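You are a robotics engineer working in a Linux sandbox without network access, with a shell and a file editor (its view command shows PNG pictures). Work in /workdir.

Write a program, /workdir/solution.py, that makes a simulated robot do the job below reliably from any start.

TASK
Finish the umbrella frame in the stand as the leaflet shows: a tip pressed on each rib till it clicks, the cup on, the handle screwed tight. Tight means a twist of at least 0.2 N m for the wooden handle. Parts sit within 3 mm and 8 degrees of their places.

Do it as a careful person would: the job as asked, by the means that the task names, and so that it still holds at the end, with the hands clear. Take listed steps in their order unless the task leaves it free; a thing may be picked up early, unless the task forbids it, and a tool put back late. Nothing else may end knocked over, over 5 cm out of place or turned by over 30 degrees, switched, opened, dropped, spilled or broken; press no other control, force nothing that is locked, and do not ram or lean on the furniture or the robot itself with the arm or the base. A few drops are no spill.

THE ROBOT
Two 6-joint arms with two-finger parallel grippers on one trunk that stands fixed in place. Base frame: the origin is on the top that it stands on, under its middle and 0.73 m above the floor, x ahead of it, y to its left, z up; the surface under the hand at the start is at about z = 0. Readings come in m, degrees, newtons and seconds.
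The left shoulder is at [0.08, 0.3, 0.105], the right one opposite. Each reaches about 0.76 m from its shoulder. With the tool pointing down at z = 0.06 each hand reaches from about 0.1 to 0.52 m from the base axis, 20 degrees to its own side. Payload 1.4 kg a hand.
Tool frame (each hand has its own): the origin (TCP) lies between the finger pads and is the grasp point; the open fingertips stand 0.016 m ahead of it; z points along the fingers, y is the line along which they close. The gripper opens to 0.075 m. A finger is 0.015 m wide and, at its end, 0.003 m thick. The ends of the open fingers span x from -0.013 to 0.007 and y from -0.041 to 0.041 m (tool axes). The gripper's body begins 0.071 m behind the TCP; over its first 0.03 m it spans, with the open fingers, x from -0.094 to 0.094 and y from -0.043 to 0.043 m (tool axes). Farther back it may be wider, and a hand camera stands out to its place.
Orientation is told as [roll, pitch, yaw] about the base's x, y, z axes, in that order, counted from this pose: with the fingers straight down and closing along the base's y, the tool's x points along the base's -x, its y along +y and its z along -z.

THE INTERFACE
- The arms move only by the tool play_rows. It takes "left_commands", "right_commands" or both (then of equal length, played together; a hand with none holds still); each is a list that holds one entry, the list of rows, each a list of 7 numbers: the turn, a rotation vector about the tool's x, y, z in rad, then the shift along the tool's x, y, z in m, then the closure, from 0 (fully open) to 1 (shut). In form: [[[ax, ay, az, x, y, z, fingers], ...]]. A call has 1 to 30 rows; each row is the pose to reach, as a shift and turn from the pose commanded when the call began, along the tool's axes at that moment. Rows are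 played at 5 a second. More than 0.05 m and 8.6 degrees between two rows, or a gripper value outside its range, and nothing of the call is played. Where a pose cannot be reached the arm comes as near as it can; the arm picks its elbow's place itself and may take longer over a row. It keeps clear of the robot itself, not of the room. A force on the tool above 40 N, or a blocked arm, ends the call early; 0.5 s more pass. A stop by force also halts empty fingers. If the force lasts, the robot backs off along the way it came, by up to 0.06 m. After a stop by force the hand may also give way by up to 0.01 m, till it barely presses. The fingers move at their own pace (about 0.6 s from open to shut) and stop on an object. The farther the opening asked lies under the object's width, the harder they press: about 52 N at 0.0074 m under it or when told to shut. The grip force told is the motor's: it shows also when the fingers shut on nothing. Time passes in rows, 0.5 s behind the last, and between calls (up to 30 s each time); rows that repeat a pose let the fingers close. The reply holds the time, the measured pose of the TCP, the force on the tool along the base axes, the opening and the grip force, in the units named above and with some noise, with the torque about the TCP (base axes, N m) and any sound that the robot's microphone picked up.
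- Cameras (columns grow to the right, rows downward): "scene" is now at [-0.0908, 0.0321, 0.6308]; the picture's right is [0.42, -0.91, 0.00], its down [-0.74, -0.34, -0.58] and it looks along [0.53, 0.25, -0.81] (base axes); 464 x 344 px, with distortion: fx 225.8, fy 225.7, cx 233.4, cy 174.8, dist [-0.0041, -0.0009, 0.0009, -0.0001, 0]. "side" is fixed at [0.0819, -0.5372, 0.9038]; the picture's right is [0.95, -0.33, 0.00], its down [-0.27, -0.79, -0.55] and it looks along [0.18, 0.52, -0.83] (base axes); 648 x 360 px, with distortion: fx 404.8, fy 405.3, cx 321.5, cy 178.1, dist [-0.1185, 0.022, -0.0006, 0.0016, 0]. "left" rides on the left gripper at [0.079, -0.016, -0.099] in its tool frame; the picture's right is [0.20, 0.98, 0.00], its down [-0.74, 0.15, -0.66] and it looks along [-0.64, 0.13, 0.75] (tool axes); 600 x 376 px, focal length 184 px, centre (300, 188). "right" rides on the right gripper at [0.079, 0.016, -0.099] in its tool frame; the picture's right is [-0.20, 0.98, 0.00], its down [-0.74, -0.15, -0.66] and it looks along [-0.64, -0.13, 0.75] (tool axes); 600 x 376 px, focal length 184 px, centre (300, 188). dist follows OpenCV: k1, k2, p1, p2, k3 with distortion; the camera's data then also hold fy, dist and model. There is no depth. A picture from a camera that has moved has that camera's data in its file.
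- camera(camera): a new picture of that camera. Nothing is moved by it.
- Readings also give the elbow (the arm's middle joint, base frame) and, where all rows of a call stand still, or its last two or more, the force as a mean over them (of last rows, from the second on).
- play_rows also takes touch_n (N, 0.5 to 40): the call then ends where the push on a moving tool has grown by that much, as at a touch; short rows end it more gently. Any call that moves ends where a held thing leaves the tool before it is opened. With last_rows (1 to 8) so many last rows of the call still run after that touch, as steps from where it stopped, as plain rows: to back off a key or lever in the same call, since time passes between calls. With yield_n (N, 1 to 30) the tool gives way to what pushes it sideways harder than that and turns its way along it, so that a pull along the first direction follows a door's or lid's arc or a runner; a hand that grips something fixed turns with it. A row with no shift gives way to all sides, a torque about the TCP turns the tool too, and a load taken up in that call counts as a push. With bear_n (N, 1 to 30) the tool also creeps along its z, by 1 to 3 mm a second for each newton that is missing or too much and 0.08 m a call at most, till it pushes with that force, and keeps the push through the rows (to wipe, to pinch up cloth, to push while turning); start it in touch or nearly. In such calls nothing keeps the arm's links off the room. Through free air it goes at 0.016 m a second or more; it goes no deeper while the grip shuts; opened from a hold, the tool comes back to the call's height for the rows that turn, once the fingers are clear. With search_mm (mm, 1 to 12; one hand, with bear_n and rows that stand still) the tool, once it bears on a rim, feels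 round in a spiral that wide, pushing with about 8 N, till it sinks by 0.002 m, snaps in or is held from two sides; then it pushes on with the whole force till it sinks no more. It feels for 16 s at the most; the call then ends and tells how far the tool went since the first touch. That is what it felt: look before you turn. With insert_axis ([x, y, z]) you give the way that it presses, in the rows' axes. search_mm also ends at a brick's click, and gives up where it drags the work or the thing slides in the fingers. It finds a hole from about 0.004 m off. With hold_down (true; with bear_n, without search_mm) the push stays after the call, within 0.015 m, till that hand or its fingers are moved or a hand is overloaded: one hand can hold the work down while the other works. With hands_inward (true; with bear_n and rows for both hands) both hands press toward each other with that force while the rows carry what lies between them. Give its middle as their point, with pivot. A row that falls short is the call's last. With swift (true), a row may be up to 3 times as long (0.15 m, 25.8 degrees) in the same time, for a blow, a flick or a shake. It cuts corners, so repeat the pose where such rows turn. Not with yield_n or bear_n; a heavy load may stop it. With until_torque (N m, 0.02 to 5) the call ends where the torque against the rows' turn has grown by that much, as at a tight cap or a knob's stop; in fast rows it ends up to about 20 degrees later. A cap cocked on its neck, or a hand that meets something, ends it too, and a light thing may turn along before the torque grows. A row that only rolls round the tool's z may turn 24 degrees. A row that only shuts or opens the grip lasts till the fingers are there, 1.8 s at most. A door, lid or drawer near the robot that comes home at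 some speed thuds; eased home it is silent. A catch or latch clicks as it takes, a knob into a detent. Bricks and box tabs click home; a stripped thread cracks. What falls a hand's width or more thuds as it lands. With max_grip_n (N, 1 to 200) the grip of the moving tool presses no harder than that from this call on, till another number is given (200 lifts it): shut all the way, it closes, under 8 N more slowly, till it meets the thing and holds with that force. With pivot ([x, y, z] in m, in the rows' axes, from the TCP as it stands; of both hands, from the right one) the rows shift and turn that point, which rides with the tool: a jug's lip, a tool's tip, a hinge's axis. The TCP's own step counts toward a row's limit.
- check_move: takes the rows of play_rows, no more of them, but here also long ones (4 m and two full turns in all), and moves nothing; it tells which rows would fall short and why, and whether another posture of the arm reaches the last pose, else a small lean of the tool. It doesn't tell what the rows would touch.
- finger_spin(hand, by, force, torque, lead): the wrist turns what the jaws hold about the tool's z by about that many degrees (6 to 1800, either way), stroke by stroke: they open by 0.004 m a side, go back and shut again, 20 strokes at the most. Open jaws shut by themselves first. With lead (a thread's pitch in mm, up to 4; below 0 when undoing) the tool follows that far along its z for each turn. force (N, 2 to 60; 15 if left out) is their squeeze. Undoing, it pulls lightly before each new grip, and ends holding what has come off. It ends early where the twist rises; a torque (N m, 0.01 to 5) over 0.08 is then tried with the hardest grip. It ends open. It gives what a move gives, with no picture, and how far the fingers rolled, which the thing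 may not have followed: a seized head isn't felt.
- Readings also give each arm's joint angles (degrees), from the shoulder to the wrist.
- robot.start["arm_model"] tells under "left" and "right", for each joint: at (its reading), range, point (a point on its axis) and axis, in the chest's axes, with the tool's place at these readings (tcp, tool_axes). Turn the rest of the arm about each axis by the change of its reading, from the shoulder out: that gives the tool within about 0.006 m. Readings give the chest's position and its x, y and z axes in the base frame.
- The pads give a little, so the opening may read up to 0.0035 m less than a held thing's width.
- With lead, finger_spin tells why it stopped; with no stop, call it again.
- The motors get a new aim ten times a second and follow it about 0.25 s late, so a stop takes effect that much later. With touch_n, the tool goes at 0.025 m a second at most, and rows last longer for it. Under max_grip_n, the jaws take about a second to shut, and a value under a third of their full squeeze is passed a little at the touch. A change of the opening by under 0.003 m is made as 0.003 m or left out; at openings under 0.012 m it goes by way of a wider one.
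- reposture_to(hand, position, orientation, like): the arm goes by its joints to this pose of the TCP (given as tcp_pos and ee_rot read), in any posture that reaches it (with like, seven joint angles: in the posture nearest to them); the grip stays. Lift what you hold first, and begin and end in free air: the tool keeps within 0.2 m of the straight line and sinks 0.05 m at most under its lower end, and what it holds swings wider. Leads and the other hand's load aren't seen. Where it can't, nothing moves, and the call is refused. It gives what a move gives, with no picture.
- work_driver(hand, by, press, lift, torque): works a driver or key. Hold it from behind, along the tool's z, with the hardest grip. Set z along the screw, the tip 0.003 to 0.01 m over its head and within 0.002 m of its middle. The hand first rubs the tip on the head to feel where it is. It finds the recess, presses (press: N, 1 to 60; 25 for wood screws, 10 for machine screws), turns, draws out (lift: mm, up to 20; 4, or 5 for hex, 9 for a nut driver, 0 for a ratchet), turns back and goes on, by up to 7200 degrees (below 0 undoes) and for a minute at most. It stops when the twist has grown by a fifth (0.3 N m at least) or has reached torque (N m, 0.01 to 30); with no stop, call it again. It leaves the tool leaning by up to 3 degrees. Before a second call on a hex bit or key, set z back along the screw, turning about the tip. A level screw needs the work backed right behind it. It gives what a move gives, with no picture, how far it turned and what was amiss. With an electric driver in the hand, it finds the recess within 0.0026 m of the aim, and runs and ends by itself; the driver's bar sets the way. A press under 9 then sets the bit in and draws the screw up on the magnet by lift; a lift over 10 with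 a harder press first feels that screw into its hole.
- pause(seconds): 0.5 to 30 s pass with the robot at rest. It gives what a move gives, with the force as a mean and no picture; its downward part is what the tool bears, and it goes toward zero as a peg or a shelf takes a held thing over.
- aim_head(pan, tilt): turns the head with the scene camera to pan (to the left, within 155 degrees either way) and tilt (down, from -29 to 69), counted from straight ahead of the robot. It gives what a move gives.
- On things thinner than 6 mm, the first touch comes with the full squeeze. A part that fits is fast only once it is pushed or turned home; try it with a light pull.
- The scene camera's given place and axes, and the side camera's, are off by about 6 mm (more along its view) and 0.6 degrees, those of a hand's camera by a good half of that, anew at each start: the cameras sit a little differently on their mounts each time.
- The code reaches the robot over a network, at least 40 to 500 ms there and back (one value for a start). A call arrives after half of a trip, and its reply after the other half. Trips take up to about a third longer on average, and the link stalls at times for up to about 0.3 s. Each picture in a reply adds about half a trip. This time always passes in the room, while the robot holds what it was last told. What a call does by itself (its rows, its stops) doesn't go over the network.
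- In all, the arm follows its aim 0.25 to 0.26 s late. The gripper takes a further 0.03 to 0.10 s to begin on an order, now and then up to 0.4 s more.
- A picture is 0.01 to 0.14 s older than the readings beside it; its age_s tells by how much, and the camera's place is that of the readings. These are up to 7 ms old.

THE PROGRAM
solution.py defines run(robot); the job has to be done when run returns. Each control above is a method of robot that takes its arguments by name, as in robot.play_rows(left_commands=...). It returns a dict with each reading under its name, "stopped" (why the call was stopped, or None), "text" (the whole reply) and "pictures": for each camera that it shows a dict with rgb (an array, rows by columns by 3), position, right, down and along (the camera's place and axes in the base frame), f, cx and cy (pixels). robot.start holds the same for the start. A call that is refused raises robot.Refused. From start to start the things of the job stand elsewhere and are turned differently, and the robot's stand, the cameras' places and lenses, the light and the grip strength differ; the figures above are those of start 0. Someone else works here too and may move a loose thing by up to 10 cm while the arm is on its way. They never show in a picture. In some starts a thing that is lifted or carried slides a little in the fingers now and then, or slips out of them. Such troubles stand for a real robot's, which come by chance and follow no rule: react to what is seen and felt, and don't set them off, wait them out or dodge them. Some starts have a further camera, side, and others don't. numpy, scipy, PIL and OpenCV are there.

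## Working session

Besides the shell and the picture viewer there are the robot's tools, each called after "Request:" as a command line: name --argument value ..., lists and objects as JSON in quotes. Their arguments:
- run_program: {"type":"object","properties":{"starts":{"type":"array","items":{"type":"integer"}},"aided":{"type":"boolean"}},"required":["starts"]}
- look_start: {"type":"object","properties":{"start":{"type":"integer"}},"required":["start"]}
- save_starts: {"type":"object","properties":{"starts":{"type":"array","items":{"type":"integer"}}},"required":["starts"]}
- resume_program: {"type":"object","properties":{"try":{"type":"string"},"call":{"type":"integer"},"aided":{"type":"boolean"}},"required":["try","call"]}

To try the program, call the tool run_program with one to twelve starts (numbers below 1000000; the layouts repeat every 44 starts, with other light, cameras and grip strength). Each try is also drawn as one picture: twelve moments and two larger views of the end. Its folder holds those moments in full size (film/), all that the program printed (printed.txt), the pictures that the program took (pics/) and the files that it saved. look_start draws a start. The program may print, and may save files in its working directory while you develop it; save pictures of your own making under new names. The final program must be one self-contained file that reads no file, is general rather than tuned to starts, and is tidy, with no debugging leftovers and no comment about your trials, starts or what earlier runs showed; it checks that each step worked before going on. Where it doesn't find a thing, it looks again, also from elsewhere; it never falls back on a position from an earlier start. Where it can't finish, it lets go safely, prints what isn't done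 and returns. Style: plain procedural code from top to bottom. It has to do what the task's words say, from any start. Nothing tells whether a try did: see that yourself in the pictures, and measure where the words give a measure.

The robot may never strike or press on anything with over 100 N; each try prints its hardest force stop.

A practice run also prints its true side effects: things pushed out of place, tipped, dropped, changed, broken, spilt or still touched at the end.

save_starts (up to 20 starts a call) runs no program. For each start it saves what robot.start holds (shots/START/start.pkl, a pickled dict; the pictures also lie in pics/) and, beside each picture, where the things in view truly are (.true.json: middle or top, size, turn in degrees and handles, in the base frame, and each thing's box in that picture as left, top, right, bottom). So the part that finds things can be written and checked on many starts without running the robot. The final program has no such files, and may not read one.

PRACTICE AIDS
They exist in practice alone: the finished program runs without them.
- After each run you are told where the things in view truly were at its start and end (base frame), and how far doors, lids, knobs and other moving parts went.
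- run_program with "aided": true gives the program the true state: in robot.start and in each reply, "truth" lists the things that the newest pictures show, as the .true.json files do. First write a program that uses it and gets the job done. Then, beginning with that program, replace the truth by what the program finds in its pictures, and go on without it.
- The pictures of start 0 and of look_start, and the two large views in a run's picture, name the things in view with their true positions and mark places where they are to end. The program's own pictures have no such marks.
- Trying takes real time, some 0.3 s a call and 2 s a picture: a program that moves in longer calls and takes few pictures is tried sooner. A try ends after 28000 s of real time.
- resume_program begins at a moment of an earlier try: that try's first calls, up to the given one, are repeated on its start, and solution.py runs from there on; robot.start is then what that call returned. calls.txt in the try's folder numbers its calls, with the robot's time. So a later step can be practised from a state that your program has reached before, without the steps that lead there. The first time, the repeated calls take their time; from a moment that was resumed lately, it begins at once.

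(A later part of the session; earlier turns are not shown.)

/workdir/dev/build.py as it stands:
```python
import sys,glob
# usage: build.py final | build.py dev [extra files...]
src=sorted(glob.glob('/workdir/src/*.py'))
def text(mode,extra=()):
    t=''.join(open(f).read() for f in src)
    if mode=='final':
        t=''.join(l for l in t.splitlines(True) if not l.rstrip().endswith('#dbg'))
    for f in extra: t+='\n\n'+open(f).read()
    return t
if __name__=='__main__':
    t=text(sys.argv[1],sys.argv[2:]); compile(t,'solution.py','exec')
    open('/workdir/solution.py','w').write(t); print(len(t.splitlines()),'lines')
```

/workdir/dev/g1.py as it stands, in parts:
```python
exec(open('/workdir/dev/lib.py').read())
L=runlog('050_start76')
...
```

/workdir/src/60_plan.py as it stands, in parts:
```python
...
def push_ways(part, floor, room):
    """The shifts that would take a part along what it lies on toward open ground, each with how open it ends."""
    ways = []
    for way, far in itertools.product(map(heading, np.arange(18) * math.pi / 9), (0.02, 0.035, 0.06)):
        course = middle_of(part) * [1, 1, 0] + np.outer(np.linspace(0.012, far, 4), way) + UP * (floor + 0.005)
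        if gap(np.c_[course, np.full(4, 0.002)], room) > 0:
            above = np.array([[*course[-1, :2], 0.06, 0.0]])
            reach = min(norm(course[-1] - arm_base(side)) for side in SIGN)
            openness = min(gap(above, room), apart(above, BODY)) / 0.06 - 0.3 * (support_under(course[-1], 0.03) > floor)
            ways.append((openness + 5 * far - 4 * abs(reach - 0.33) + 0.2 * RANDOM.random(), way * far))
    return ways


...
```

```bash
cd /workdir; python3 - <<'EOF'
import sys
sys.path.insert(0,'/workdir/dev'); from ed import sub, redef
sub('60_plan.py','openness + 5 * far - 4','openness + 10 * far - 4')
EOF
python3 dev/build.py dev
```

```text
2315 lines
```

Request:
run_program --starts '[97,98,99,100,101,102,103,104,105,106,107,108]' --aided true

```text
start 97: the program ran to its end; ended at 1324 s after 700 calls; force stops 0; side effects: none; picture: runs/053_start97/film.png
truly, at the start (base frame, m): silver tip cup middle [0.29, -0.254, 0.016], turned -101.0 degrees; red rib tip middle [0.22, 0.107, 0.005], turned 172.0 degrees; red rib tip middle [0.439, 0.077, 0.005], turned 104.0 degrees; red rib tip middle [0.362, 0.2, 0.026], turned -90.0 degrees; red rib tip middle [0.362, 0.14, 0.026], turned -90.0 degrees; red rib tip middle [0.397, 0.151, 0.017], turned 93.0 degrees; red rib tip middle [0.399, 0.244, 0.005], turned 3.0 degrees; wooden handle middle [0.202, -0.196, 0.015], turned 139.0 degrees; tipping leaflet middle [0.563, -0.275, 0.133], turned -94.0 degrees; handle board middle [0.326, -0.2, 0.012], turned -83.0 degrees; tip board middle [0.337, 0.17, 0.01], turned -90.0 degrees; frame stand middle [0.337, -0.03, 0.105], turned -90.0 degrees
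truly, at the end (base frame, m): silver tip cup middle [0.336, -0.031, 0.186], turned -51.0 degrees; red rib tip middle [0.376, -0.075, 0.186], turned 40.0 degrees; red rib tip middle [0.276, -0.029, 0.186], turned 60.0 degrees; red rib tip middle [0.295, 0.013, 0.186], turned -67.0 degrees; red rib tip middle [0.379, 0.01, 0.186], turned -127.0 degrees; red rib tip middle [0.338, 0.029, 0.186], turned -128.0 degrees; red rib tip middle [0.395, -0.033, 0.186], turned -23.0 degrees; red rib tip middle [0.333, -0.091, 0.186], turned -153.0 degrees; red rib tip middle [0.292, -0.072, 0.186], turned -121.0 degrees; wooden handle middle [0.335, -0.031, 0.225], turned 158.0 degrees
Handle tightened; the twist read 0.49 N m.
The frame is finished.

start 98: the program ran to its end; ended at 1691 s after 930 calls; force stops 0; side effects: none; picture: runs/053_start98/film.png
truly, at the start (base frame, m): silver tip cup middle [0.31, -0.203, 0.008], turned -36.0 degrees; red rib tip middle [0.561, 0.223, 0.005], turned -83.0 degrees; red rib tip middle [0.353, 0.193, 0.005], turned 150.0 degrees; red rib tip middle [0.362, 0.3, 0.026], turned -90.0 degrees; red rib tip middle [0.362, 0.24, 0.026], turned -90.0 degrees; red rib tip middle [0.412, 0.3, 0.026], turned -90.0 degrees; red rib tip middle [0.412, 0.24, 0.026], turned -90.0 degrees; red rib tip middle [0.175, 0.215, 0.005], turned -8.0 degrees; red rib tip middle [0.555, 0.038, 0.005], turned -18.0 degrees; wooden handle middle [0.258, 0.184, 0.015], turned 83.0 degrees; tip board middle [0.387, 0.27, 0.01], turned -90.0 degrees; tipping leaflet middle [0.617, -0.208, 0.133], turned -90.0 degrees; handle board middle [0.391, -0.094, 0.012], turned -84.0 degrees; frame stand middle [0.387, 0.07, 0.105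], turned -90.0 degrees
truly, at the end (base frame, m): silver tip cup middle [0.388, 0.071, 0.186], turned 2.0 degrees; red rib tip middle [0.429, 0.114, 0.186], turned 164.0 degrees; red rib tip middle [0.387, 0.131, 0.186], turned 155.0 degrees; red rib tip middle [0.431, 0.029, 0.186], turned -125.0 degrees; red rib tip middle [0.328, 0.07, 0.186], turned -125.0 degrees; red rib tip middle [0.448, 0.072, 0.186], turned -37.0 degrees; red rib tip middle [0.389, 0.011, 0.186], turned -124.0 degrees; red rib tip middle [0.346, 0.028, 0.186], turned -129.0 degrees; red rib tip middle [0.344, 0.113, 0.186], turned 110.0 degrees; wooden handle middle [0.388, 0.071, 0.225], turned 119.0 degrees
Handle tightened; the twist read 0.46 N m.
The frame is finished.

start 99: the program ran to its end; ended at 1345 s after 827 calls; force stops 0; side effects: none; picture: runs/053_start99/film.png
truly, at the start (base frame, m): silver tip cup middle [0.253, -0.214, 0.008], turned -49.0 degrees; red rib tip middle [0.359, 0.263, 0.005], turned -149.0 degrees; red rib tip middle [0.246, -0.11, 0.005], turned 162.0 degrees; red rib tip middle [0.362, 0.2, 0.026], turned -90.0 degrees; red rib tip middle [0.362, 0.14, 0.026], turned -90.0 degrees; red rib tip middle [0.412, 0.2, 0.026], turned -90.0 degrees; red rib tip middle [0.412, 0.14, 0.026], turned -90.0 degrees; red rib tip middle [0.529, -0.008, 0.005], turned 172.0 degrees; red rib tip middle [0.517, 0.045, 0.005], turned 50.0 degrees; wooden handle middle [0.279, -0.041, 0.015], turned 98.0 degrees; handle board middle [0.376, -0.21, 0.012], turned -85.0 degrees; tip board middle [0.387, 0.17, 0.01], turned -90.0 degrees; tipping leaflet middle [0.602, -0.277, 0.133], turned -86.0 degrees; frame stand middle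 [0.387, -0.03, 0.105], turned -90.0 degrees
truly, at the end (base frame, m): silver tip cup middle [0.384, -0.032, 0.186], turned -93.0 degrees; red rib tip middle [0.429, 0.007, 0.186], turned 99.0 degrees; red rib tip middle [0.424, -0.078, 0.186], turned -180.0 degrees; red rib tip middle [0.324, -0.029, 0.186], turned -141.0 degrees; red rib tip middle [0.339, -0.072, 0.186], turned -103.0 degrees; red rib tip middle [0.344, 0.012, 0.186], turned -129.0 degrees; red rib tip middle [0.388, 0.027, 0.186], turned -129.0 degrees; red rib tip middle [0.444, -0.036, 0.186], turned -148.0 degrees; red rib tip middle [0.38, -0.093, 0.186], turned -125.0 degrees; wooden handle middle [0.384, -0.033, 0.225], turned 101.0 degrees
Handle tightened; the twist read 0.56 N m.
The frame is finished.

start 100: the program ran to its end; ended at 1190 s after 666 calls; force stops 0; side effects: none; picture: runs/053_start100/film.png
truly, at the start (base frame, m): silver tip cup middle [0.189, 0.087, 0.008], turned 60.0 degrees; red rib tip middle [0.229, -0.024, 0.005], turned 103.0 degrees; red rib tip middle [0.326, -0.069, 0.005], turned 17.0 degrees; red rib tip middle [0.312, 0.25, 0.026], turned -90.0 degrees; red rib tip middle [0.312, 0.19, 0.026], turned -90.0 degrees; red rib tip middle [0.362, 0.25, 0.026], turned -90.0 degrees; red rib tip middle [0.362, 0.19, 0.026], turned -90.0 degrees; red rib tip middle [0.418, 0.112, 0.005], turned -26.0 degrees; red rib tip middle [0.434, 0.217, 0.017], turned 0.0 degrees; wooden handle middle [0.44, -0.059, 0.015], turned -99.0 degrees; tip board middle [0.337, 0.22, 0.01], turned -90.0 degrees; tipping leaflet middle [0.572, -0.24, 0.133], turned -90.0 degrees; handle board middle [0.308, -0.164, 0.012], turned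 -106.0 degrees; frame stand middle [0.337, 0.02, 0.105], turned -90.0 degrees
truly, at the end (base frame, m): silver tip cup middle [0.337, 0.02, 0.186], turned 107.0 degrees; red rib tip middle [0.277, 0.02, 0.186], turned 135.0 degrees; red rib tip middle [0.337, -0.04, 0.186], turned 139.0 degrees; red rib tip middle [0.337, 0.08, 0.186], turned -126.0 degrees; red rib tip middle [0.379, -0.022, 0.186], turned -102.0 degrees; red rib tip middle [0.379, 0.062, 0.186], turned -126.0 degrees; red rib tip middle [0.397, 0.02, 0.186], turned -126.0 degrees; red rib tip middle [0.294, -0.022, 0.186], turned 177.0 degrees; red rib tip middle [0.295, 0.063, 0.186], turned 104.0 degrees; wooden handle middle [0.337, 0.02, 0.225], turned 114.0 degrees
Handle tightened; the twist read 0.52 N m.
The frame is finished.

start 101: the program ran to its end; ended at 1265 s after 686 calls; force stops 0; side effects: none; picture: runs/053_start101/film.png
truly, at the start (base frame, m): silver tip cup middle [0.227, -0.035, 0.008], turned 73.0 degrees; red rib tip middle [0.26, -0.257, 0.005], turned -46.0 degrees; red rib tip middle [0.245, 0.05, 0.005], turned -80.0 degrees; red rib tip middle [0.362, 0.1, 0.026], turned -90.0 degrees; red rib tip middle [0.362, 0.04, 0.026], turned -90.0 degrees; red rib tip middle [0.412, 0.1, 0.026], turned -90.0 degrees; red rib tip middle [0.412, 0.04, 0.026], turned -90.0 degrees; red rib tip middle [0.515, -0.063, 0.005], turned -101.0 degrees; red rib tip middle [0.148, 0.105, 0.005], turned 164.0 degrees; wooden handle middle [0.278, -0.133, 0.015], turned 117.0 degrees; handle board middle [0.389, -0.321, 0.012], turned -73.0 degrees; frame stand middle [0.387, -0.13, 0.105], turned -90.0 degrees; tipping leaflet middle [0.614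, -0.414, 0.133], turned -85.0 degrees; tip board middle [0.387, 0.07, 0.01], turned -90.0 degrees
truly, at the end (base frame, m): silver tip cup middle [0.387, -0.13, 0.186], turned 66.0 degrees; red rib tip middle [0.447, -0.13, 0.186], turned -104.0 degrees; red rib tip middle [0.344, -0.172, 0.186], turned -100.0 degrees; red rib tip middle [0.387, -0.07, 0.186], turned -138.0 degrees; red rib tip middle [0.345, -0.088, 0.186], turned -138.0 degrees; red rib tip middle [0.43, -0.088, 0.186], turned -66.0 degrees; red rib tip middle [0.327, -0.13, 0.186], turned -85.0 degrees; red rib tip middle [0.429, -0.173, 0.186], turned 160.0 degrees; red rib tip middle [0.387, -0.19, 0.186], turned -153.0 degrees; wooden handle middle [0.387, -0.13, 0.225], turned 138.0 degrees
Handle tightened; the twist read 0.47 N m.
The frame is finished.

start 102: the program ran to its end; ended at 1321 s after 786 calls; force stops 0; side effects: none; picture: runs/053_start102/film.png
truly, at the start (base frame, m): silver tip cup middle [0.382, -0.175, 0.014], turned 129.0 degrees; red rib tip middle [0.168, 0.031, 0.005], turned 138.0 degrees; red rib tip middle [0.362, 0.2, 0.026], turned -90.0 degrees; red rib tip middle [0.362, 0.14, 0.026], turned -90.0 degrees; red rib tip middle [0.412, 0.2, 0.026], turned -90.0 degrees; red rib tip middle [0.412, 0.14, 0.026], turned -90.0 degrees; red rib tip middle [0.308, 0.285, 0.005], turned 6.0 degrees; wooden handle middle [0.514, 0.013, 0.015], turned -68.0 degrees; handle board middle [0.391, -0.233, 0.012], turned -85.0 degrees; tip board middle [0.387, 0.17, 0.01], turned -90.0 degrees; tipping leaflet middle [0.604, -0.288, 0.133], turned -96.0 degrees; frame stand middle [0.387, -0.03, 0.105], turned -90.0 degrees
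truly, at the end (base frame, m): silver tip cup middle [0.387, -0.031, 0.186], turned 119.0 degrees; red rib tip middle [0.343, -0.072, 0.186], turned 143.0 degrees; red rib tip middle [0.326, -0.029, 0.186], turned 116.0 degrees; red rib tip middle [0.446, -0.031, 0.186], turned -85.0 degrees; red rib tip middle [0.387, 0.03, 0.186], turned -127.0 degrees; red rib tip middle [0.429, 0.011, 0.186], turned -22.0 degrees; red rib tip middle [0.385, -0.09, 0.186], turned 98.0 degrees; red rib tip middle [0.345, 0.013, 0.186], turned 157.0 degrees; wooden handle middle [0.386, -0.03, 0.225], turned -169.0 degrees
Handle tightened; the twist read 0.49 N m.
The frame is finished.

start 103: the program ran to its end; ended at 1474 s after 803 calls; force stops 0; side effects: none; picture: runs/053_start103/film.png
truly, at the start (base frame, m): silver tip cup middle [0.237, -0.095, 0.008], turned 2.0 degrees; red rib tip middle [0.508, -0.028, 0.005], turned 136.0 degrees; red rib tip middle [0.236, 0.157, 0.005], turned 32.0 degrees; red rib tip middle [0.362, 0.15, 0.026], turned -90.0 degrees; red rib tip middle [0.362, 0.09, 0.026], turned -90.0 degrees; red rib tip middle [0.412, 0.15, 0.026], turned -90.0 degrees; red rib tip middle [0.412, 0.09, 0.026], turned -90.0 degrees; red rib tip middle [0.626, -0.001, 0.005], turned 59.0 degrees; red rib tip middle [0.279, -0.176, 0.005], turned -92.0 degrees; wooden handle middle [0.427, -0.35, 0.015], turned -67.0 degrees; handle board middle [0.376, -0.277, 0.012], turned -105.0 degrees; tip board middle [0.387, 0.12, 0.01], turned -90.0 degrees; tipping leaflet middle [0.618, -0.312, 0.133], turned -86.0 degrees; frame stand middle [0.387, -0.08, 0.105], turned -90.0 degrees
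truly, at the end (base frame, m): silver tip cup middle [0.387, -0.08, 0.186], turned 6.0 degrees; red rib tip middle [0.344, -0.122, 0.186], turned 55.0 degrees; red rib tip middle [0.387, -0.14, 0.186], turned -48.0 degrees; red rib tip middle [0.447, -0.08, 0.186], turned -81.0 degrees; red rib tip middle [0.429, -0.123, 0.186], turned -96.0 degrees; red rib tip middle [0.387, -0.02, 0.186], turned -48.0 degrees; red rib tip middle [0.429, -0.038, 0.186], turned -69.0 degrees; red rib tip middle [0.345, -0.037, 0.186], turned 34.0 degrees; red rib tip middle [0.327, -0.08, 0.186], turned -138.0 degrees; wooden handle middle [0.387, -0.08, 0.225], turned 11.0 degrees
Handle tightened; the twist read 0.55 N m.
The frame is finished.

start 104: the program ran to its end; ended at 1277 s after 721 calls; force stops 0; side effects: none; picture: runs/053_start104/film.png
truly, at the start (base frame, m): silver tip cup middle [0.326, -0.286, 0.008], turned 76.0 degrees; red rib tip middle [0.1, 0.151, 0.005], turned -131.0 degrees; red rib tip middle [0.179, 0.094, 0.005], turned 23.0 degrees; red rib tip middle [0.262, 0.2, 0.026], turned -90.0 degrees; red rib tip middle [0.262, 0.14, 0.026], turned -90.0 degrees; red rib tip middle [0.312, 0.14, 0.026], turned -90.0 degrees; red rib tip middle [0.447, 0.017, 0.005], turned 70.0 degrees; red rib tip middle [0.144, -0.037, 0.005], turned -54.0 degrees; wooden handle middle [0.441, 0.055, 0.015], turned -26.0 degrees; tipping leaflet middle [0.521, -0.299, 0.133], turned -87.0 degrees; handle board middle [0.301, -0.207, 0.012], turned -96.0 degrees; tip board middle [0.287, 0.17, 0.01], turned -90.0 degrees; frame stand middle [0.287, -0.03, 0.105], turned -90.0 degrees
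truly, at the end (base frame, m): silver tip cup middle [0.287, -0.03, 0.186], turned 93.0 degrees; red rib tip middle [0.329, 0.011, 0.186], turned 77.0 degrees; red rib tip middle [0.226, -0.029, 0.186], turned 87.0 degrees; red rib tip middle [0.328, -0.074, 0.186], turned -139.0 degrees; red rib tip middle [0.346, -0.032, 0.186], turned -100.0 degrees; red rib tip middle [0.243, -0.072, 0.186], turned -151.0 degrees; red rib tip middle [0.285, -0.091, 0.186], turned -151.0 degrees; red rib tip middle [0.245, 0.013, 0.186], turned 177.0 degrees; red rib tip middle [0.287, 0.029, 0.186], turned -178.0 degrees; wooden handle middle [0.286, -0.031, 0.225], turned -148.0 degrees
Handle tightened; the twist read 0.52 N m.
The frame is finished.

start 105: the program ran to its end; ended at 1209 s after 644 calls; force stops 0; side effects: none; picture: runs/053_start105/film.png
truly, at the start (base frame, m): silver tip cup middle [0.131, 0.107, 0.008], turned 29.0 degrees; red rib tip middle [0.46, 0.467, 0.005], turned 119.0 degrees; red rib tip middle [0.473, 0.218, 0.005], turned 83.0 degrees; red rib tip middle [0.312, 0.35, 0.026], turned -90.0 degrees; red rib tip middle [0.312, 0.29, 0.026], turned -90.0 degrees; red rib tip middle [0.389, 0.214, 0.005], turned 125.0 degrees; red rib tip middle [0.519, 0.277, 0.005], turned 74.0 degrees; wooden handle middle [0.158, -0.042, 0.015], turned 111.0 degrees; tip board middle [0.287, 0.32, 0.01], turned -90.0 degrees; tipping leaflet middle [0.518, -0.168, 0.133], turned -92.0 degrees; frame stand middle [0.287, 0.12, 0.105], turned -90.0 degrees; handle board middle [0.312, -0.04, 0.012], turned -89.0 degrees
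truly, at the end (base frame, m): silver tip cup middle [0.286, 0.121, 0.186], turned 21.0 degrees; red rib tip middle [0.245, 0.166, 0.186], turned 105.0 degrees; red rib tip middle [0.283, 0.062, 0.186], turned 65.0 degrees; red rib tip middle [0.346, 0.119, 0.186], turned -173.0 degrees; red rib tip middle [0.326, 0.078, 0.186], turned -158.0 degrees; red rib tip middle [0.33, 0.163, 0.186], turned -162.0 degrees; red rib tip middle [0.288, 0.182, 0.186], turned -116.0 degrees; red rib tip middle [0.226, 0.124, 0.186], turned 162.0 degrees; red rib tip middle [0.242, 0.081, 0.186], turned 154.0 degrees; wooden handle middle [0.286, 0.122, 0.225], turned 128.0 degrees; tip board middle [0.286, 0.321, 0.01], turned -90.0 degrees
Handle tightened; the twist read 0.52 N m.
The frame is finished.

start 106: the program ran to its end; ended at 1723 s after 1016 calls; force stops 0; side effects: none; picture: runs/053_start106/film.png
truly, at the start (base frame, m): silver tip cup middle [0.173, -0.096, 0.008], turned -23.0 degrees; red rib tip middle [0.331, 0.034, 0.005], turned 114.0 degrees; red rib tip middle [0.124, 0.163, 0.005], turned 0.0 degrees; red rib tip middle [0.212, 0.25, 0.026], turned -90.0 degrees; red rib tip middle [0.212, 0.19, 0.026], turned -90.0 degrees; red rib tip middle [0.262, 0.25, 0.026], turned -90.0 degrees; red rib tip middle [0.262, 0.19, 0.026], turned -90.0 degrees; red rib tip middle [0.375, 0.107, 0.005], turned -85.0 degrees; red rib tip middle [0.446, 0.052, 0.005], turned -45.0 degrees; wooden handle middle [0.12, -0.183, 0.015], turned -29.0 degrees; tipping leaflet middle [0.452, -0.263, 0.133], turned -88.0 degrees; handle board middle [0.241, -0.175, 0.012], turned -92.0 degrees; tip board middle [0.237, 0.22, 0.01],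 turned -90.0 degrees; frame stand middle [0.237, 0.02, 0.105], turned -90.0 degrees
truly, at the end (base frame, m): silver tip cup middle [0.234, 0.017, 0.186], turned 1.0 degrees; red rib tip middle [0.187, -0.021, 0.186], turned -154.0 degrees; red rib tip middle [0.173, 0.022, 0.186], turned 172.0 degrees; red rib tip middle [0.293, 0.012, 0.186], turned -172.0 degrees; red rib tip middle [0.272, -0.028, 0.186], turned -77.0 degrees; red rib tip middle [0.228, -0.042, 0.186], turned -80.0 degrees; red rib tip middle [0.279, 0.056, 0.186], turned -50.0 degrees; red rib tip middle [0.194, 0.063, 0.186], turned -146.0 degrees; red rib tip middle [0.238, 0.077, 0.186], turned 110.0 degrees; wooden handle middle [0.233, 0.017, 0.225], turned -104.0 degrees
Handle tightened; the twist read 0.54 N m.
The frame is finished.

start 107: the program ran to its end; ended at 1121 s after 685 calls; force stops 0; side effects: none; picture: runs/053_start107/film.png
truly, at the start (base frame, m): silver tip cup middle [0.478, 0.03, 0.008], turned -21.0 degrees; red rib tip middle [0.208, 0.274, 0.005], turned -161.0 degrees; red rib tip middle [0.525, 0.266, 0.005], turned 153.0 degrees; red rib tip middle [0.362, 0.2, 0.026], turned -90.0 degrees; red rib tip middle [0.362, 0.14, 0.026], turned -90.0 degrees; red rib tip middle [0.206, 0.162, 0.005], turned 62.0 degrees; red rib tip middle [0.169, 0.196, 0.005], turned 149.0 degrees; wooden handle middle [0.156, -0.02, 0.015], turned 154.0 degrees; tipping leaflet middle [0.557, -0.301, 0.133], turned -83.0 degrees; handle board middle [0.338, -0.191, 0.012], turned -101.0 degrees; tip board middle [0.337, 0.17, 0.01], turned -90.0 degrees; frame stand middle [0.337, -0.03, 0.105], turned -90.0 degrees
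truly, at the end (base frame, m): silver tip cup middle [0.335, -0.032, 0.186], turned 32.0 degrees; red rib tip middle [0.291, -0.072, 0.186], turned 138.0 degrees; red rib tip middle [0.275, -0.029, 0.186], turned 104.0 degrees; red rib tip middle [0.375, -0.076, 0.186], turned -141.0 degrees; red rib tip middle [0.379, 0.009, 0.186], turned -128.0 degrees; red rib tip middle [0.395, -0.034, 0.186], turned -140.0 degrees; red rib tip middle [0.332, -0.091, 0.186], turned -140.0 degrees; red rib tip middle [0.294, 0.013, 0.186], turned 54.0 degrees; red rib tip middle [0.338, 0.029, 0.186], turned 120.0 degrees; wooden handle middle [0.335, -0.031, 0.225], turned 71.0 degrees
Handle tightened; the twist read 0.52 N m.
The frame is finished.

start 108: the program ran to its end; ended at 1261 s after 737 calls; force stops 0; side effects: none; picture: runs/053_start108/film.png
truly, at the start (base frame, m): silver tip cup middle [0.145, -0.101, 0.008], turned 9.0 degrees; red rib tip middle [0.125, 0.223, 0.005], turned 126.0 degrees; red rib tip middle [0.133, 0.056, 0.005], turned -128.0 degrees; red rib tip middle [0.262, 0.2, 0.026], turned -90.0 degrees; red rib tip middle [0.262, 0.14, 0.026], turned -90.0 degrees; red rib tip middle [0.312, 0.2, 0.026], turned -90.0 degrees; red rib tip middle [0.312, 0.14, 0.026], turned -90.0 degrees; red rib tip middle [0.225, 0.188, 0.017], turned 110.0 degrees; red rib tip middle [0.184, 0.101, 0.005], turned -119.0 degrees; wooden handle middle [0.204, -0.153, 0.015], turned -78.0 degrees; tipping leaflet middle [0.518, -0.262, 0.133], turned -94.0 degrees; handle board middle [0.276, -0.231, 0.012], turned -97.0 degrees; tip board middle [0.287, 0.17, 0.01], turned -90.0 degrees; frame stand middle [0.287, -0.03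, 0.105], turned -90.0 degrees
truly, at the end (base frame, m): silver tip cup middle [0.285, -0.032, 0.186], turned 23.0 degrees; red rib tip middle [0.281, -0.092, 0.186], turned -2.0 degrees; red rib tip middle [0.324, -0.077, 0.186], turned -75.0 degrees; red rib tip middle [0.288, 0.028, 0.186], turned -141.0 degrees; red rib tip middle [0.244, 0.013, 0.186], turned -153.0 degrees; red rib tip middle [0.344, -0.035, 0.186], turned -171.0 degrees; red rib tip middle [0.329, 0.008, 0.186], turned -36.0 degrees; red rib tip middle [0.224, -0.028, 0.186], turned 142.0 degrees; red rib tip middle [0.239, -0.072, 0.186], turned 53.0 degrees; wooden handle middle [0.284, -0.032, 0.225], turned -126.0 degrees
Handle tightened; the twist read 0.48 N m.
The frame is finished.
```

```bash
cd /workdir/dev; for s in 97 98 99 100 101 102 103 104 105 106 107 108; do f=../runs/053_start$s/log.txt; echo "== $s: $(grep -c 'PICK' $f) picks, $(grep -c 'NOT CAUGHT' $f) nc, snaps $(grep -c 'HEARD.*snap' $f), regrips $(grep -c REGRIP $f), setdowns $(grep -c 'SET DOWN' $f), search $(grep -c SEARCH $f), noway $(grep -c 'NO WAY' $f), blocked $(grep -c 'was blocked' $f)"; P="LOST|NUDGE|Error|REFUSED|STAND|BACK OUT|out of reach" W=130 ./sm2 053 $s | cut -c1-130 | head -8; done
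```

```text
== 97: 11 picks, 0 nc, snaps 8, regrips 1, setdowns 1, search 1, noway 0, blocked 2
[356] STAND -2.0 [-1.6 -1.4 0. ]
== 98: 12 picks, 0 nc, snaps 8, regrips 0, setdowns 1, search 0, noway 0, blocked 6
[471] STOP None ["right hand out of reach, approached as far as the arm can: row 2 (row 2:  the robot's body; short by 0.006 m)"]
== 99: 13 picks, 1 nc, snaps 8, regrips 0, setdowns 2, search 1, noway 0, blocked 3
== 100: 10 picks, 1 nc, snaps 8, regrips 0, setdowns 0, search 0, noway 0, blocked 2
== 101: 12 picks, 0 nc, snaps 8, regrips 0, setdowns 1, search 1, noway 0, blocked 3
== 102: 13 picks, 0 nc, snaps 8, regrips 0, setdowns 1, search 1, noway 0, blocked 2
== 103: 14 picks, 0 nc, snaps 8, regrips 0, setdowns 2, search 1, noway 0, blocked 3
== 104: 14 picks, 0 nc, snaps 8, regrips 1, setdowns 0, search 0, noway 0, blocked 3
[297] STOP None ["left hand out of reach, approached as far as the arm can: row 4 (row 4:  the robot's body; short by 0.006 m)"]
[317] STOP None ["left hand out of reach, approached as far as the arm can: row 2 (row 2:  the robot's body; short by 0.005 m)"]
[471] STOP None ["left hand out of reach, approached as far as the arm can: row 8 (row 8:  the robot's body; short by 0.003 m)"]
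== 105: 10 picks, 0 nc, snaps 8, regrips 0, setdowns 0, search 0, noway 0, blocked 0
== 106: 41 picks, 0 nc, snaps 8, regrips 1, setdowns 2, search 2, noway 0, blocked 2
[288] STOP None ["left hand out of reach, approached as far as the arm can: row 8 (row 8:  the robot's body; short by 0.005 m)"]
[471] STOP None ["left hand out of reach, approached as far as the arm can: row 10 (row 10:  the robot's body; short by 0.003 m)"]
[552] LOST left [193. -13.9 245.3]
[589] STOP stopped in row 1 (left hand): the arm was blocked (arm near the robot's body); the commanded pose is now the measured o
[590] REFUSED anchor
[602] STOP None ["right hand out of reach, approached as far as the arm can: row 7 (row 7:  the robot's body; short by 0.01 m)"]
[647] STOP None ["right hand out of reach, approached as far as the arm can: row 10 (row 10:  the robot's body; short by 0.017 m)"
[662] NUDGE tip [105. 195. 6.] yaw 8 s0.52 f0.45 err [-4.2 -0.9 0.9] 85 left 0.93 [-10.4 -59.1 0. ] [0. 0. 1.]
== 107: 11 picks, 0 nc, snaps 8, regrips 0, setdowns 1, search 0, noway 0, blocked 3
== 108: 12 picks, 0 nc, snaps 8, regrips 1, setdowns 1, search 1, noway 0, blocked 3
```

```bash
cd /workdir/dev; P="PLAN|PICK|===|LOST|SEARCH|SET DOWN|NUDGE|REFUSED|STOP|between|CHECK" W=175 ./sm2 053 106 440 720 | cut -c1-175
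```

```text
[467] CHECK 20 left  8:  the robot's body; short by 0.008 m alt
[471] STOP None ["left hand out of reach, approached as far as the arm can: row 10 (row 10:  the robot's body; short by 0.003 m)"]
[500] === MOUNTED tip 4
[500] PLAN tip [334. 29. 5.] yaw -72 s0.38 f0.00 err [-1. -4.8 0.1] 85 left value 0.03
[508] PICK tip [331. 34. 5.] yaw -67 s0.72 f0.52 err [-3.5 -0. 0.1] 85 left m0.14 d0.00 skew 0 lean 102 open 17.6 back True
[520] between: miss [-0.3 1.7 -0.7]
[523] SET DOWN left 1.04 [287.2 352.8 20.3]
[531] PLAN tip [290. 345. 6.] yaw 108 s0.70 f0.00 err [-1.8 0.7 0.5] 86 left value 0.95
[537] PICK tip [287. 345. 5.] yaw 104 s0.81 f0.54 err [-5.1 0.9 -0. ] 86 left m0.95 d0.95 skew 0 lean 62 open 31.6 back True
[547] between: miss [0.6 1. 0.3]
[552] STOP stopped in row 27 (left hand): the held thing left the tool; the commanded pose is now the measured one []
[552] LOST left [193. -13.9 245.3]
[552] SEARCH tip [ 0.193 -0.0139 0.2453]
[566] PLAN tip [106. 196. 5.] yaw -162 s0.68 f0.00 err [-3. -0. 0.1] 85 right value 0.41
[569] CHECK 19 right  18:  the robot's body; short by 0.019 m alt
[570] CHECK 22 right  21:  the robot's body; short by 0.016 m alt
[577] PICK tip [106. 199. 8.] yaw 9 s0.68 f0.47 err [-2.4 2.9 2.9] 85 right m0.73 d0.72 skew 0 lean 82 open 31.6 back True
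[579] CHECK 14 right  3:  the robot's body; short by 0.002 m alt
[580] CHECK 14 right  3:  the robot's body; short by 0.002 m alt
[581] CHECK 15 right  14:  the robot's body; short by 0.005 m alt
[582] CHECK 16 right  14:  the robot's body; short by 0.011 m alt
[582] PICK tip [106. 199. 8.] yaw 9 s0.68 f0.47 err [-2.4 2.9 2.9] 85 left m0.92 d0.63 skew 0 lean 72 open 31.6 back True
[589] STOP stopped in row 1 (left hand): the arm was blocked (arm near the robot's body); the commanded pose is now the measured one ["left hand out of reach, approached as fa
[590] PLAN tip [106. 199. 8.] yaw 9 s0.68 f0.47 err [-2.4 2.9 2.9] 85 right value 0.48
[590] REFUSED anchor
[602] STOP None ["right hand out of reach, approached as far as the arm can: row 7 (row 7:  the robot's body; short by 0.01 m)"]
[606] PICK tip [104. 199. 6.] yaw 8 s0.63 f0.55 err [-4.6 2.9 0.9] 85 right m0.46 d0.39 skew -13 lean 95 open 24.3 back True
[608] CHECK 18 right  18:  the robot's body; short by 0.027 m; NONE
[608] PICK tip [104. 199. 6.] yaw 8 s0.63 f0.55 err [-4.6 2.9 0.9] 85 left m0.24 d0.24 skew 13 lean 65 open 25.4 back True
[613] CHECK 22 left  20:  the robot's body; short by 0.009 m alt
[614] CHECK 22 left  20:  the robot's body; short by 0.007 m alt
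[615] CHECK 22 left  20:  the robot's body; short by 0.006 m alt
[616] CHECK 20 left  18:  the robot's body; short by 0.011 m alt
[616] PICK tip [104. 199. 6.] yaw 8 s0.63 f0.55 err [-4.6 2.9 0.9] 85 left m0.31 d0.21 skew 13 lean 69 open 21.2 back True
[617] CHECK 21 left  19:  the robot's body; short by 0.01 m alt
[618] CHECK 21 left  19:  the robot's body; short by 0.01 m alt
[619] CHECK 22 left  20:  the robot's body; short by 0.007 m alt
[620] CHECK 21 left  19:  the robot's body; short by 0.012 m alt
[620] PICK tip [104. 199. 6.] yaw 8 s0.63 f0.55 err [-4.6 2.9 0.9] 85 right m0.21 d0.20 skew 0 lean 82 open 23.6 back True
[621] CHECK 21 right  19:  the robot's body; short by 0.004 m alt
[622] CHECK 20 right  18:  the robot's body; short by 0.013 m alt
[623] CHECK 22 right  20:  the robot's body; short by 0.019 m alt
[624] CHECK 23 right  21:  the robot's body; short by 0.014 m alt
[624] PICK tip [104. 199. 6.] yaw 8 s0.63 f0.55 err [-4.6 2.9 0.9] 85 right m0.20 d0.20 skew 13 lean 67 open 20.8 back True
[625] CHECK 22 right  20:  the robot's body; short by 0.021 m alt
[626] CHECK 22 right  20:  the robot's body; short by 0.026 m alt
[627] CHECK 22 right  20:  the robot's body; short by 0.021 m alt
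[628] CHECK 23 right  21:  the robot's body; short by 0.02 m alt
[628] PICK tip [104. 199. 6.] yaw 8 s0.63 f0.55 err [-4.6 2.9 0.9] 85 right m0.56 d0.20 skew 0 lean 102 open 23.6 back True
[629] CHECK 21 right  19:  the robot's body; short by 0.01 m; NONE
[629] PICK tip [104. 199. 6.] yaw 8 s0.63 f0.55 err [-4.6 2.9 0.9] 85 left m0.25 d0.17 skew 0 lean 72 open 31.6 back True
[630] CHECK 20 left  18:  the robot's body; short by 0.006 m alt
[631] CHECK 20 left  18:  the robot's body; short by 0.006 m alt
[632] CHECK 22 left  20:  the robot's body; short by 0.005 m alt
[633] CHECK 22 left  20:  the robot's body; short by 0.005 m alt
[633] PICK tip [104. 199. 6.] yaw 8 s0.63 f0.55 err [-4.6 2.9 0.9] 85 left m0.25 d0.17 skew -13 lean 69 open 33.2 back True
[634] CHECK 23 left  21:  the robot's body; short by 0.003 m alt
[635] CHECK 24 left  24:  the robot's body; short by 0.033 m alt
[636] CHECK 23 left  23:  the robot's body; short by 0.036 m alt
[637] CHECK 22 left  20:  the robot's body; short by 0.011 m alt
[637] PICK tip [104. 199. 6.] yaw 8 s0.63 f0.55 err [-4.6 2.9 0.9] 85 right m0.17 d0.14 skew 13 lean 89 open 32.1 back True
[638] CHECK 22 right  20:  the robot's body; short by 0.014 m; NONE
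[638] PICK tip [104. 199. 6.] yaw 8 s0.63 f0.55 err [-4.6 2.9 0.9] 85 right m0.62 d0.00 skew 0 lean -82 open 21.3 back True
[639] CHECK 23 right  21:  the other arm; short by 0.004 m; NONE
[639] PICK tip [104. 199. 6.] yaw 8 s0.63 f0.55 err [-4.6 2.9 0.9] 85 right m0.61 d0.00 skew 102 lean -55 open 48.2 back True
[640] CHECK 22 right  20:  the robot's body; short by 0.014 m; NONE
[640] PICK tip [104. 199. 6.] yaw 8 s0.63 f0.55 err [-4.6 2.9 0.9] 85 right m0.08 d0.08 skew -13 lean 75 open 33.4 back True
[641] CHECK 21 right  19:  the robot's body; short by 0.021 m alt
[642] CHECK 19 right  18:  the robot's body; short by 0.004 m alt
[643] CHECK 25 right  23:  the robot's body; short by 0.005 m alt
[644] CHECK 21 right  19:  the robot's body; short by 0.026 m alt
[644] PLAN tip [104. 199. 6.] yaw 8 s0.63 f0.55 err [-4.6 2.9 0.9] 85 right value 0.08
[647] STOP None ["right hand out of reach, approached as far as the arm can: row 10 (row 10:  the robot's body; short by 0.017 m)"]
[662] NUDGE tip [105. 195. 6.] yaw 8 s0.52 f0.45 err [-4.2 -0.9 0.9] 85 left 0.93 [-10.4 -59.1 0. ] [0. 0. 1.]
[667] CHECK 20 left  17:  the robot's body; short by 0.004 m alt
[668] CHECK 20 left  17:  the robot's body; short by 0.004 m alt
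[669] CHECK 22 left  21:  the robot's body; short by 0.038 m alt
[670] CHECK 20 left  17:  the robot's body; short by 0.007 m alt
[670] NUDGE tip [105. 195. 6.] yaw 8 s0.52 f0.45 err [-4.2 -0.9 0.9] 85 right 0.91 [-30. -52. 0.] [0. 0. 1.]
[672] CHECK 21 right  21:  the robot's body; short by 0.06 m alt
[673] CHECK 21 right  21:  the robot's body; short by 0.056 m alt
[674] CHECK 21 right  21:  the robot's body; short by 0.06 m alt
[675] CHECK 22 right  22:  the robot's body; short by 0.054 m alt
[675] NUDGE tip [105. 195. 6.] yaw 8 s0.52 f0.45 err [-4.2 -0.9 0.9] 85 right 0.88 [-30. -52. 0.] [0. 0. 1.]
[676] CHECK 20 right  17:  the other arm; short by 0.037 m alt
[677] CHECK 20 right  17:  the other arm; short by 0.037 m alt
[678] CHECK 20 right  17:  the other arm; short by 0.037 m alt
[679] CHECK 20 right  17:  the other arm; short by 0.039 m alt
[679] NUDGE tip [105. 195. 6.] yaw 8 s0.52 f0.45 err [-4.2 -0.9 0.9] 85 right 0.86 [-30. -52. 0.] [0. 0. 1.]
[690] PLAN tip [ 81. 153. 6.] yaw 8 s0.52 f0.45 err [-4.2 5.5 0.9] 85 left value 0.67
[700] PICK tip [ 82. 146. 5.] yaw -35 s0.81 f0.53 err [-2.4 -2. 0.2] 85 right m0.47 d0.46 skew 13 lean 82 open 32.2 back True
[713] between: miss [-2.6 -2. -0.2]
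[720] between: miss [-0.3 0.1 -0. ]
```

```bash
cd /workdir; cat src/50_begin.py; sed -n 60,171p src/10_kin.py; grep -l "refused a move\|CRASH" runs/0[345]*/printed.txt
```

```text
# ---------------------------------------------------------------- getting ready

def begin(robot):
    LINK.update(robot=robot, reply=robot.start, heard="")
    WORLD.update({"turn": 0.0, "doubt": np.array([0.012, 0.012, 0.002]), "table": {}, "boards": [], "parts": [], "refuted": [],
                  "failed": [], "installs": {}, "tipped": set(), "proud": [], "on stud": [], "tight": False})
    for side in SIGN:
        ARM[side] = dict(command=read_pose(side), adrift=True, drag=np.zeros((2, 6)), opening=WIDEST, cal=np.zeros(12), seen=[], held=None,
                         trail=[], mount=None, first=ik(side, *read_pose(side)))
    note("start", robot.start)  #dbg


def raise_arm(side):
    """Draws a hand back and up from the table, measures its camera against the wall, and parks it."""
    spot = np.array([0.28, SIGN[side] * BASE_Y, 0.0])
    play(side, through(side, [ik(side, spot + UP * 0.2, tool_axes(0, 30 * DEG))]))
    for lean, height in ((50, 0.33), (70, 0.38), (35, 0.28)):
        q = ik(side, spot + UP * height, tool_axes(0, lean * DEG))
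        play(side, through(side, [q, q]))
        if find_mount(side):
            break
    play(side, through(side, [PARKED, PARKED]))


def find_stand(view):
    """Where the stand is, going by one picture, and how well its edges fit there."""
    directions, guesses = edge_directions(view), []
    for x, y in itertools.product(np.arange(0.15, 0.56, 0.08), np.arange(-0.28, 0.29, 0.08)):
        spot = np.array([x, y, 0.0])
        local = moved(view, -spot)
        shift, score = best_shift(local, directions, stand_sites(local["p"]), int(view["f"][0] * 0.05 / norm(local["p"])) + 2)
        guesses.append((score, spot + on_level(local, project(local, UP * 0.1) + shift, 0.1) * [1, 1, 0]))
    guesses.sort(key=lambda g: -g[0])
    fitted, score, spot = max(((*fit_to_stand(view, spot, (0.012, 0.012)), spot) for _, spot in guesses[:3]), key=lambda f: f[1])
    return on_level(view, project(fitted, spot + UP * 0.08), 0.08) * [1, 1, 0], score


def learn_from(view):
    ARM[view["side"]]["seen"].append((view["q"], *view["tool"]))
    calibrate(view["side"])


def calibrate_arm(side):
    """Looks at the stand from several poses and fits the arm's offsets to them; returns the views."""
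    views, outward = [], yaw_of(WORLD["stand"] - arm_base(side))
    for turn, lean, back, height in ((0, 35, 0.08, 0.26), (35, 35, 0.07, 0.25), (0, 25, 0.03, 0.245), (-35, 35, 0.07, 0.25),
                                     (0, 50, 0.12, 0.22), (20, 45, 0.05, 0.29), (-20, 45, 0.05, 0.29), (0, 40, 0.11, 0.28)):
        yaw = outward + turn * DEG
        q = joints_for(side, WORLD["stand"] - back * heading(yaw) + UP * height, tool_axes(yaw, lean * DEG))
        if len(views) < 5 and slack(q) > 0 and travel(side, q):
            view = look_at_stand(side)
            if view:
                learn_from(view)
                views.append(view)
    log("cal", side, np.round(np.degrees(ARM[side]["cal"][:6]), 1), mm(ARM[side]["cal"][6:]))  #dbg
    return views


def recentre(views):
    """Corrects the stand's place by what both arms say of it, and places the views anew."""
    shift = -np.mean([start_error(side, ARM[side]["cal"]) for side in SIGN], 0) * [1, 1, 0]
    WORLD.update(stand=WORLD["stand"] + shift, doubt=np.full(3, 0.002))
    for side, arm in ARM.items():
        arm["seen"] = [(q, p + shift, R) for q, p, R in arm["seen"]]
        calibrate(side)
    log("recentre", mm(shift), mm(WORLD["stand"]))  #dbg
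    return [moved(view, shift) for view in views]
    return rot(unit(np.cross(a, b)) * angle_between(a, b))


def tool_axes(yaw, lean):
    """Tool axes with level jaws and the fingers leaning from straight down toward the heading yaw."""
    return rz(yaw) @ ry(-lean) @ DOWN_POSE


def arm_base(side):
    return np.array([BASE_X, SIGN[side] * BASE_Y, 0.0])


def chain(side, q):
    """Shoulder, elbow, wrist, the crossing of the last two axes, the fifth axis, the TCP and the tool's axes."""
    s = SIGN[side]
    R = rz(-s * q[0])
    shoulder = arm_base(side) + UP * SHOULDER_Z + R[:, 0] * SHOULDER_OUT
    elbow = shoulder + (R @ ry(q[1]))[:, 2] * UPPER
    wrist = elbow + (R @ ry(q[1] + q[2] - FORE_BEND))[:, 2] * FORE
    R = R @ ry(q[1] + q[2] + q[3])
    cross = wrist + R[:, 2] * WRIST
    axes = R @ rx(-s * (q[4] - math.pi / 2)) @ rz(-s * q[5])
    return shoulder, elbow, wrist, cross, R[:, 0], cross + axes @ TCP_FROM_WRIST, axes


def fk(side, q):
    return chain(side, q)[5:]


def ik(side, p, R):
    s = SIGN[side]
    w = p - R @ TCP_FROM_WRIST - arm_base(side) - UP * SHOULDER_Z
    M = rz(-yaw_of(w)) @ R
    pitch = math.atan2(M[0, 2], M[2, 2]) % (2 * math.pi)
    u = math.hypot(w[0], w[1]) - SHOULDER_OUT - WRIST * math.sin(pitch)
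    v = w[2] - WRIST * math.cos(pitch)
    c = (u * u + v * v - UPPER ** 2 - FORE ** 2) / (2 * UPPER * FORE)
    if abs(c) > 1:
        return None
    bend = math.acos(c)
    q2 = math.atan2(u, v) - math.atan2(FORE * math.sin(bend), UPPER + FORE * c)
    q3 = bend + FORE_BEND
    q5 = math.pi / 2 + s * math.asin(max(-1.0, min(1.0, M[1, 2])))
    return np.array([-s * yaw_of(w), q2, q3, pitch - q2 - q3, q5, -s * math.atan2(M[1, 0], M[1, 1])])


def slack(q):
    """How far the joints are from their ends, from a stretched elbow and from the wrist's dead point."""
    if q is None:
        return -1.0
    return float(min((q - LIMITS[:, 0]).min(), (LIMITS[:, 1] - q).min(), q[2] - 30 * DEG, 72 * DEG - abs(q[4] - math.pi / 2)))


def bearing(side, q, point, force):
    """The command under which the soft joints, standing at q, push with this force at a point of the tool."""
    places = [p + R @ point for p, R in (true_pose(side, q + d) for d in np.eye(7, 6, -1) * 1e-6)]
    return q + (places[1:] - places[0]) @ force / 1e-6 / STIFFNESS


def friction_lag(side, q, ways):
    """How far the command has to lead joints that turn these ways; that grows with the weight that they bear."""
    shoulder, _, wrist, cross, _, tcp, _ = chain(side, q)
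    arm_out, hand_out = norm((wrist - shoulder)[:2]), norm(((cross + tcp) / 2 - wrist)[:2])
    lag = np.radians([0.65, 0.25 + (4.1 - 1.1 * ways[1]) * arm_out, 1.05, 0.85 + 3.5 * hand_out, 0.88, 0.9])
    return ways * (lag + np.where(ways > 0, *ARM[side]["drag"]))


def true_pose(side, q, cal=None):
    """Where the tool truly is at these joint readings: with joint, base and tool offsets."""
    cal = ARM[side]["cal"] if cal is None else cal
    p, R = fk(side, q + cal[:6])
    return p + cal[6:9] + R @ cal[9:], R


def joints_for(side, p, R):
    cal = ARM[side]["cal"]
    q = ik(side, p - cal[6:9] - R @ cal[9:], R)
    return None if q is None else q - cal[:6]


def read_pose(side):
    reply = LINK["reply"]
    turn = Rotation.from_euler("xyz", reply[side + "_ee_rot"], degrees=True).as_matrix()
    return np.array(reply[side + "_tcp_pos"], float), turn @ DOWN_POSE


def commanded(side):
    return ik(side, *ARM[side]["command"])


def joints_now(side):
    q = ik(side, *read_pose(side))
    return q - BACKLASH * np.tanh((commanded(side) - q) / 0.004)


def tool(side):
    return true_pose(side, joints_now(side))


def start_error(side, cal):
    return true_pose(side, ARM[side]["first"], cal)[0] - fk(side, ARM[side]["first"])[0]


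def calibrate(side):
    """Fits the arm's offsets to the tool poses that its camera has measured; the readings are right at the start pose."""
    def misfit(cal):
        rows = []
        for q, p, R in ARM[side]["seen"][-14:]:
            pm, Rm = true_pose(side, q, cal)
            rows.append(np.r_[(pm - p) / 0.001, rotvec(Rm @ R.T) / 0.006])
        return np.r_[np.ravel(rows), cal / CAL_SIGMA, start_error(side, cal) / WORLD["doubt"]]
    ARM[side]["cal"] = least_squares(misfit, ARM[side]["cal"], loss="soft_l1", f_scale=1.5, x_scale=CAL_SIGMA, max_nfev=15).x
```

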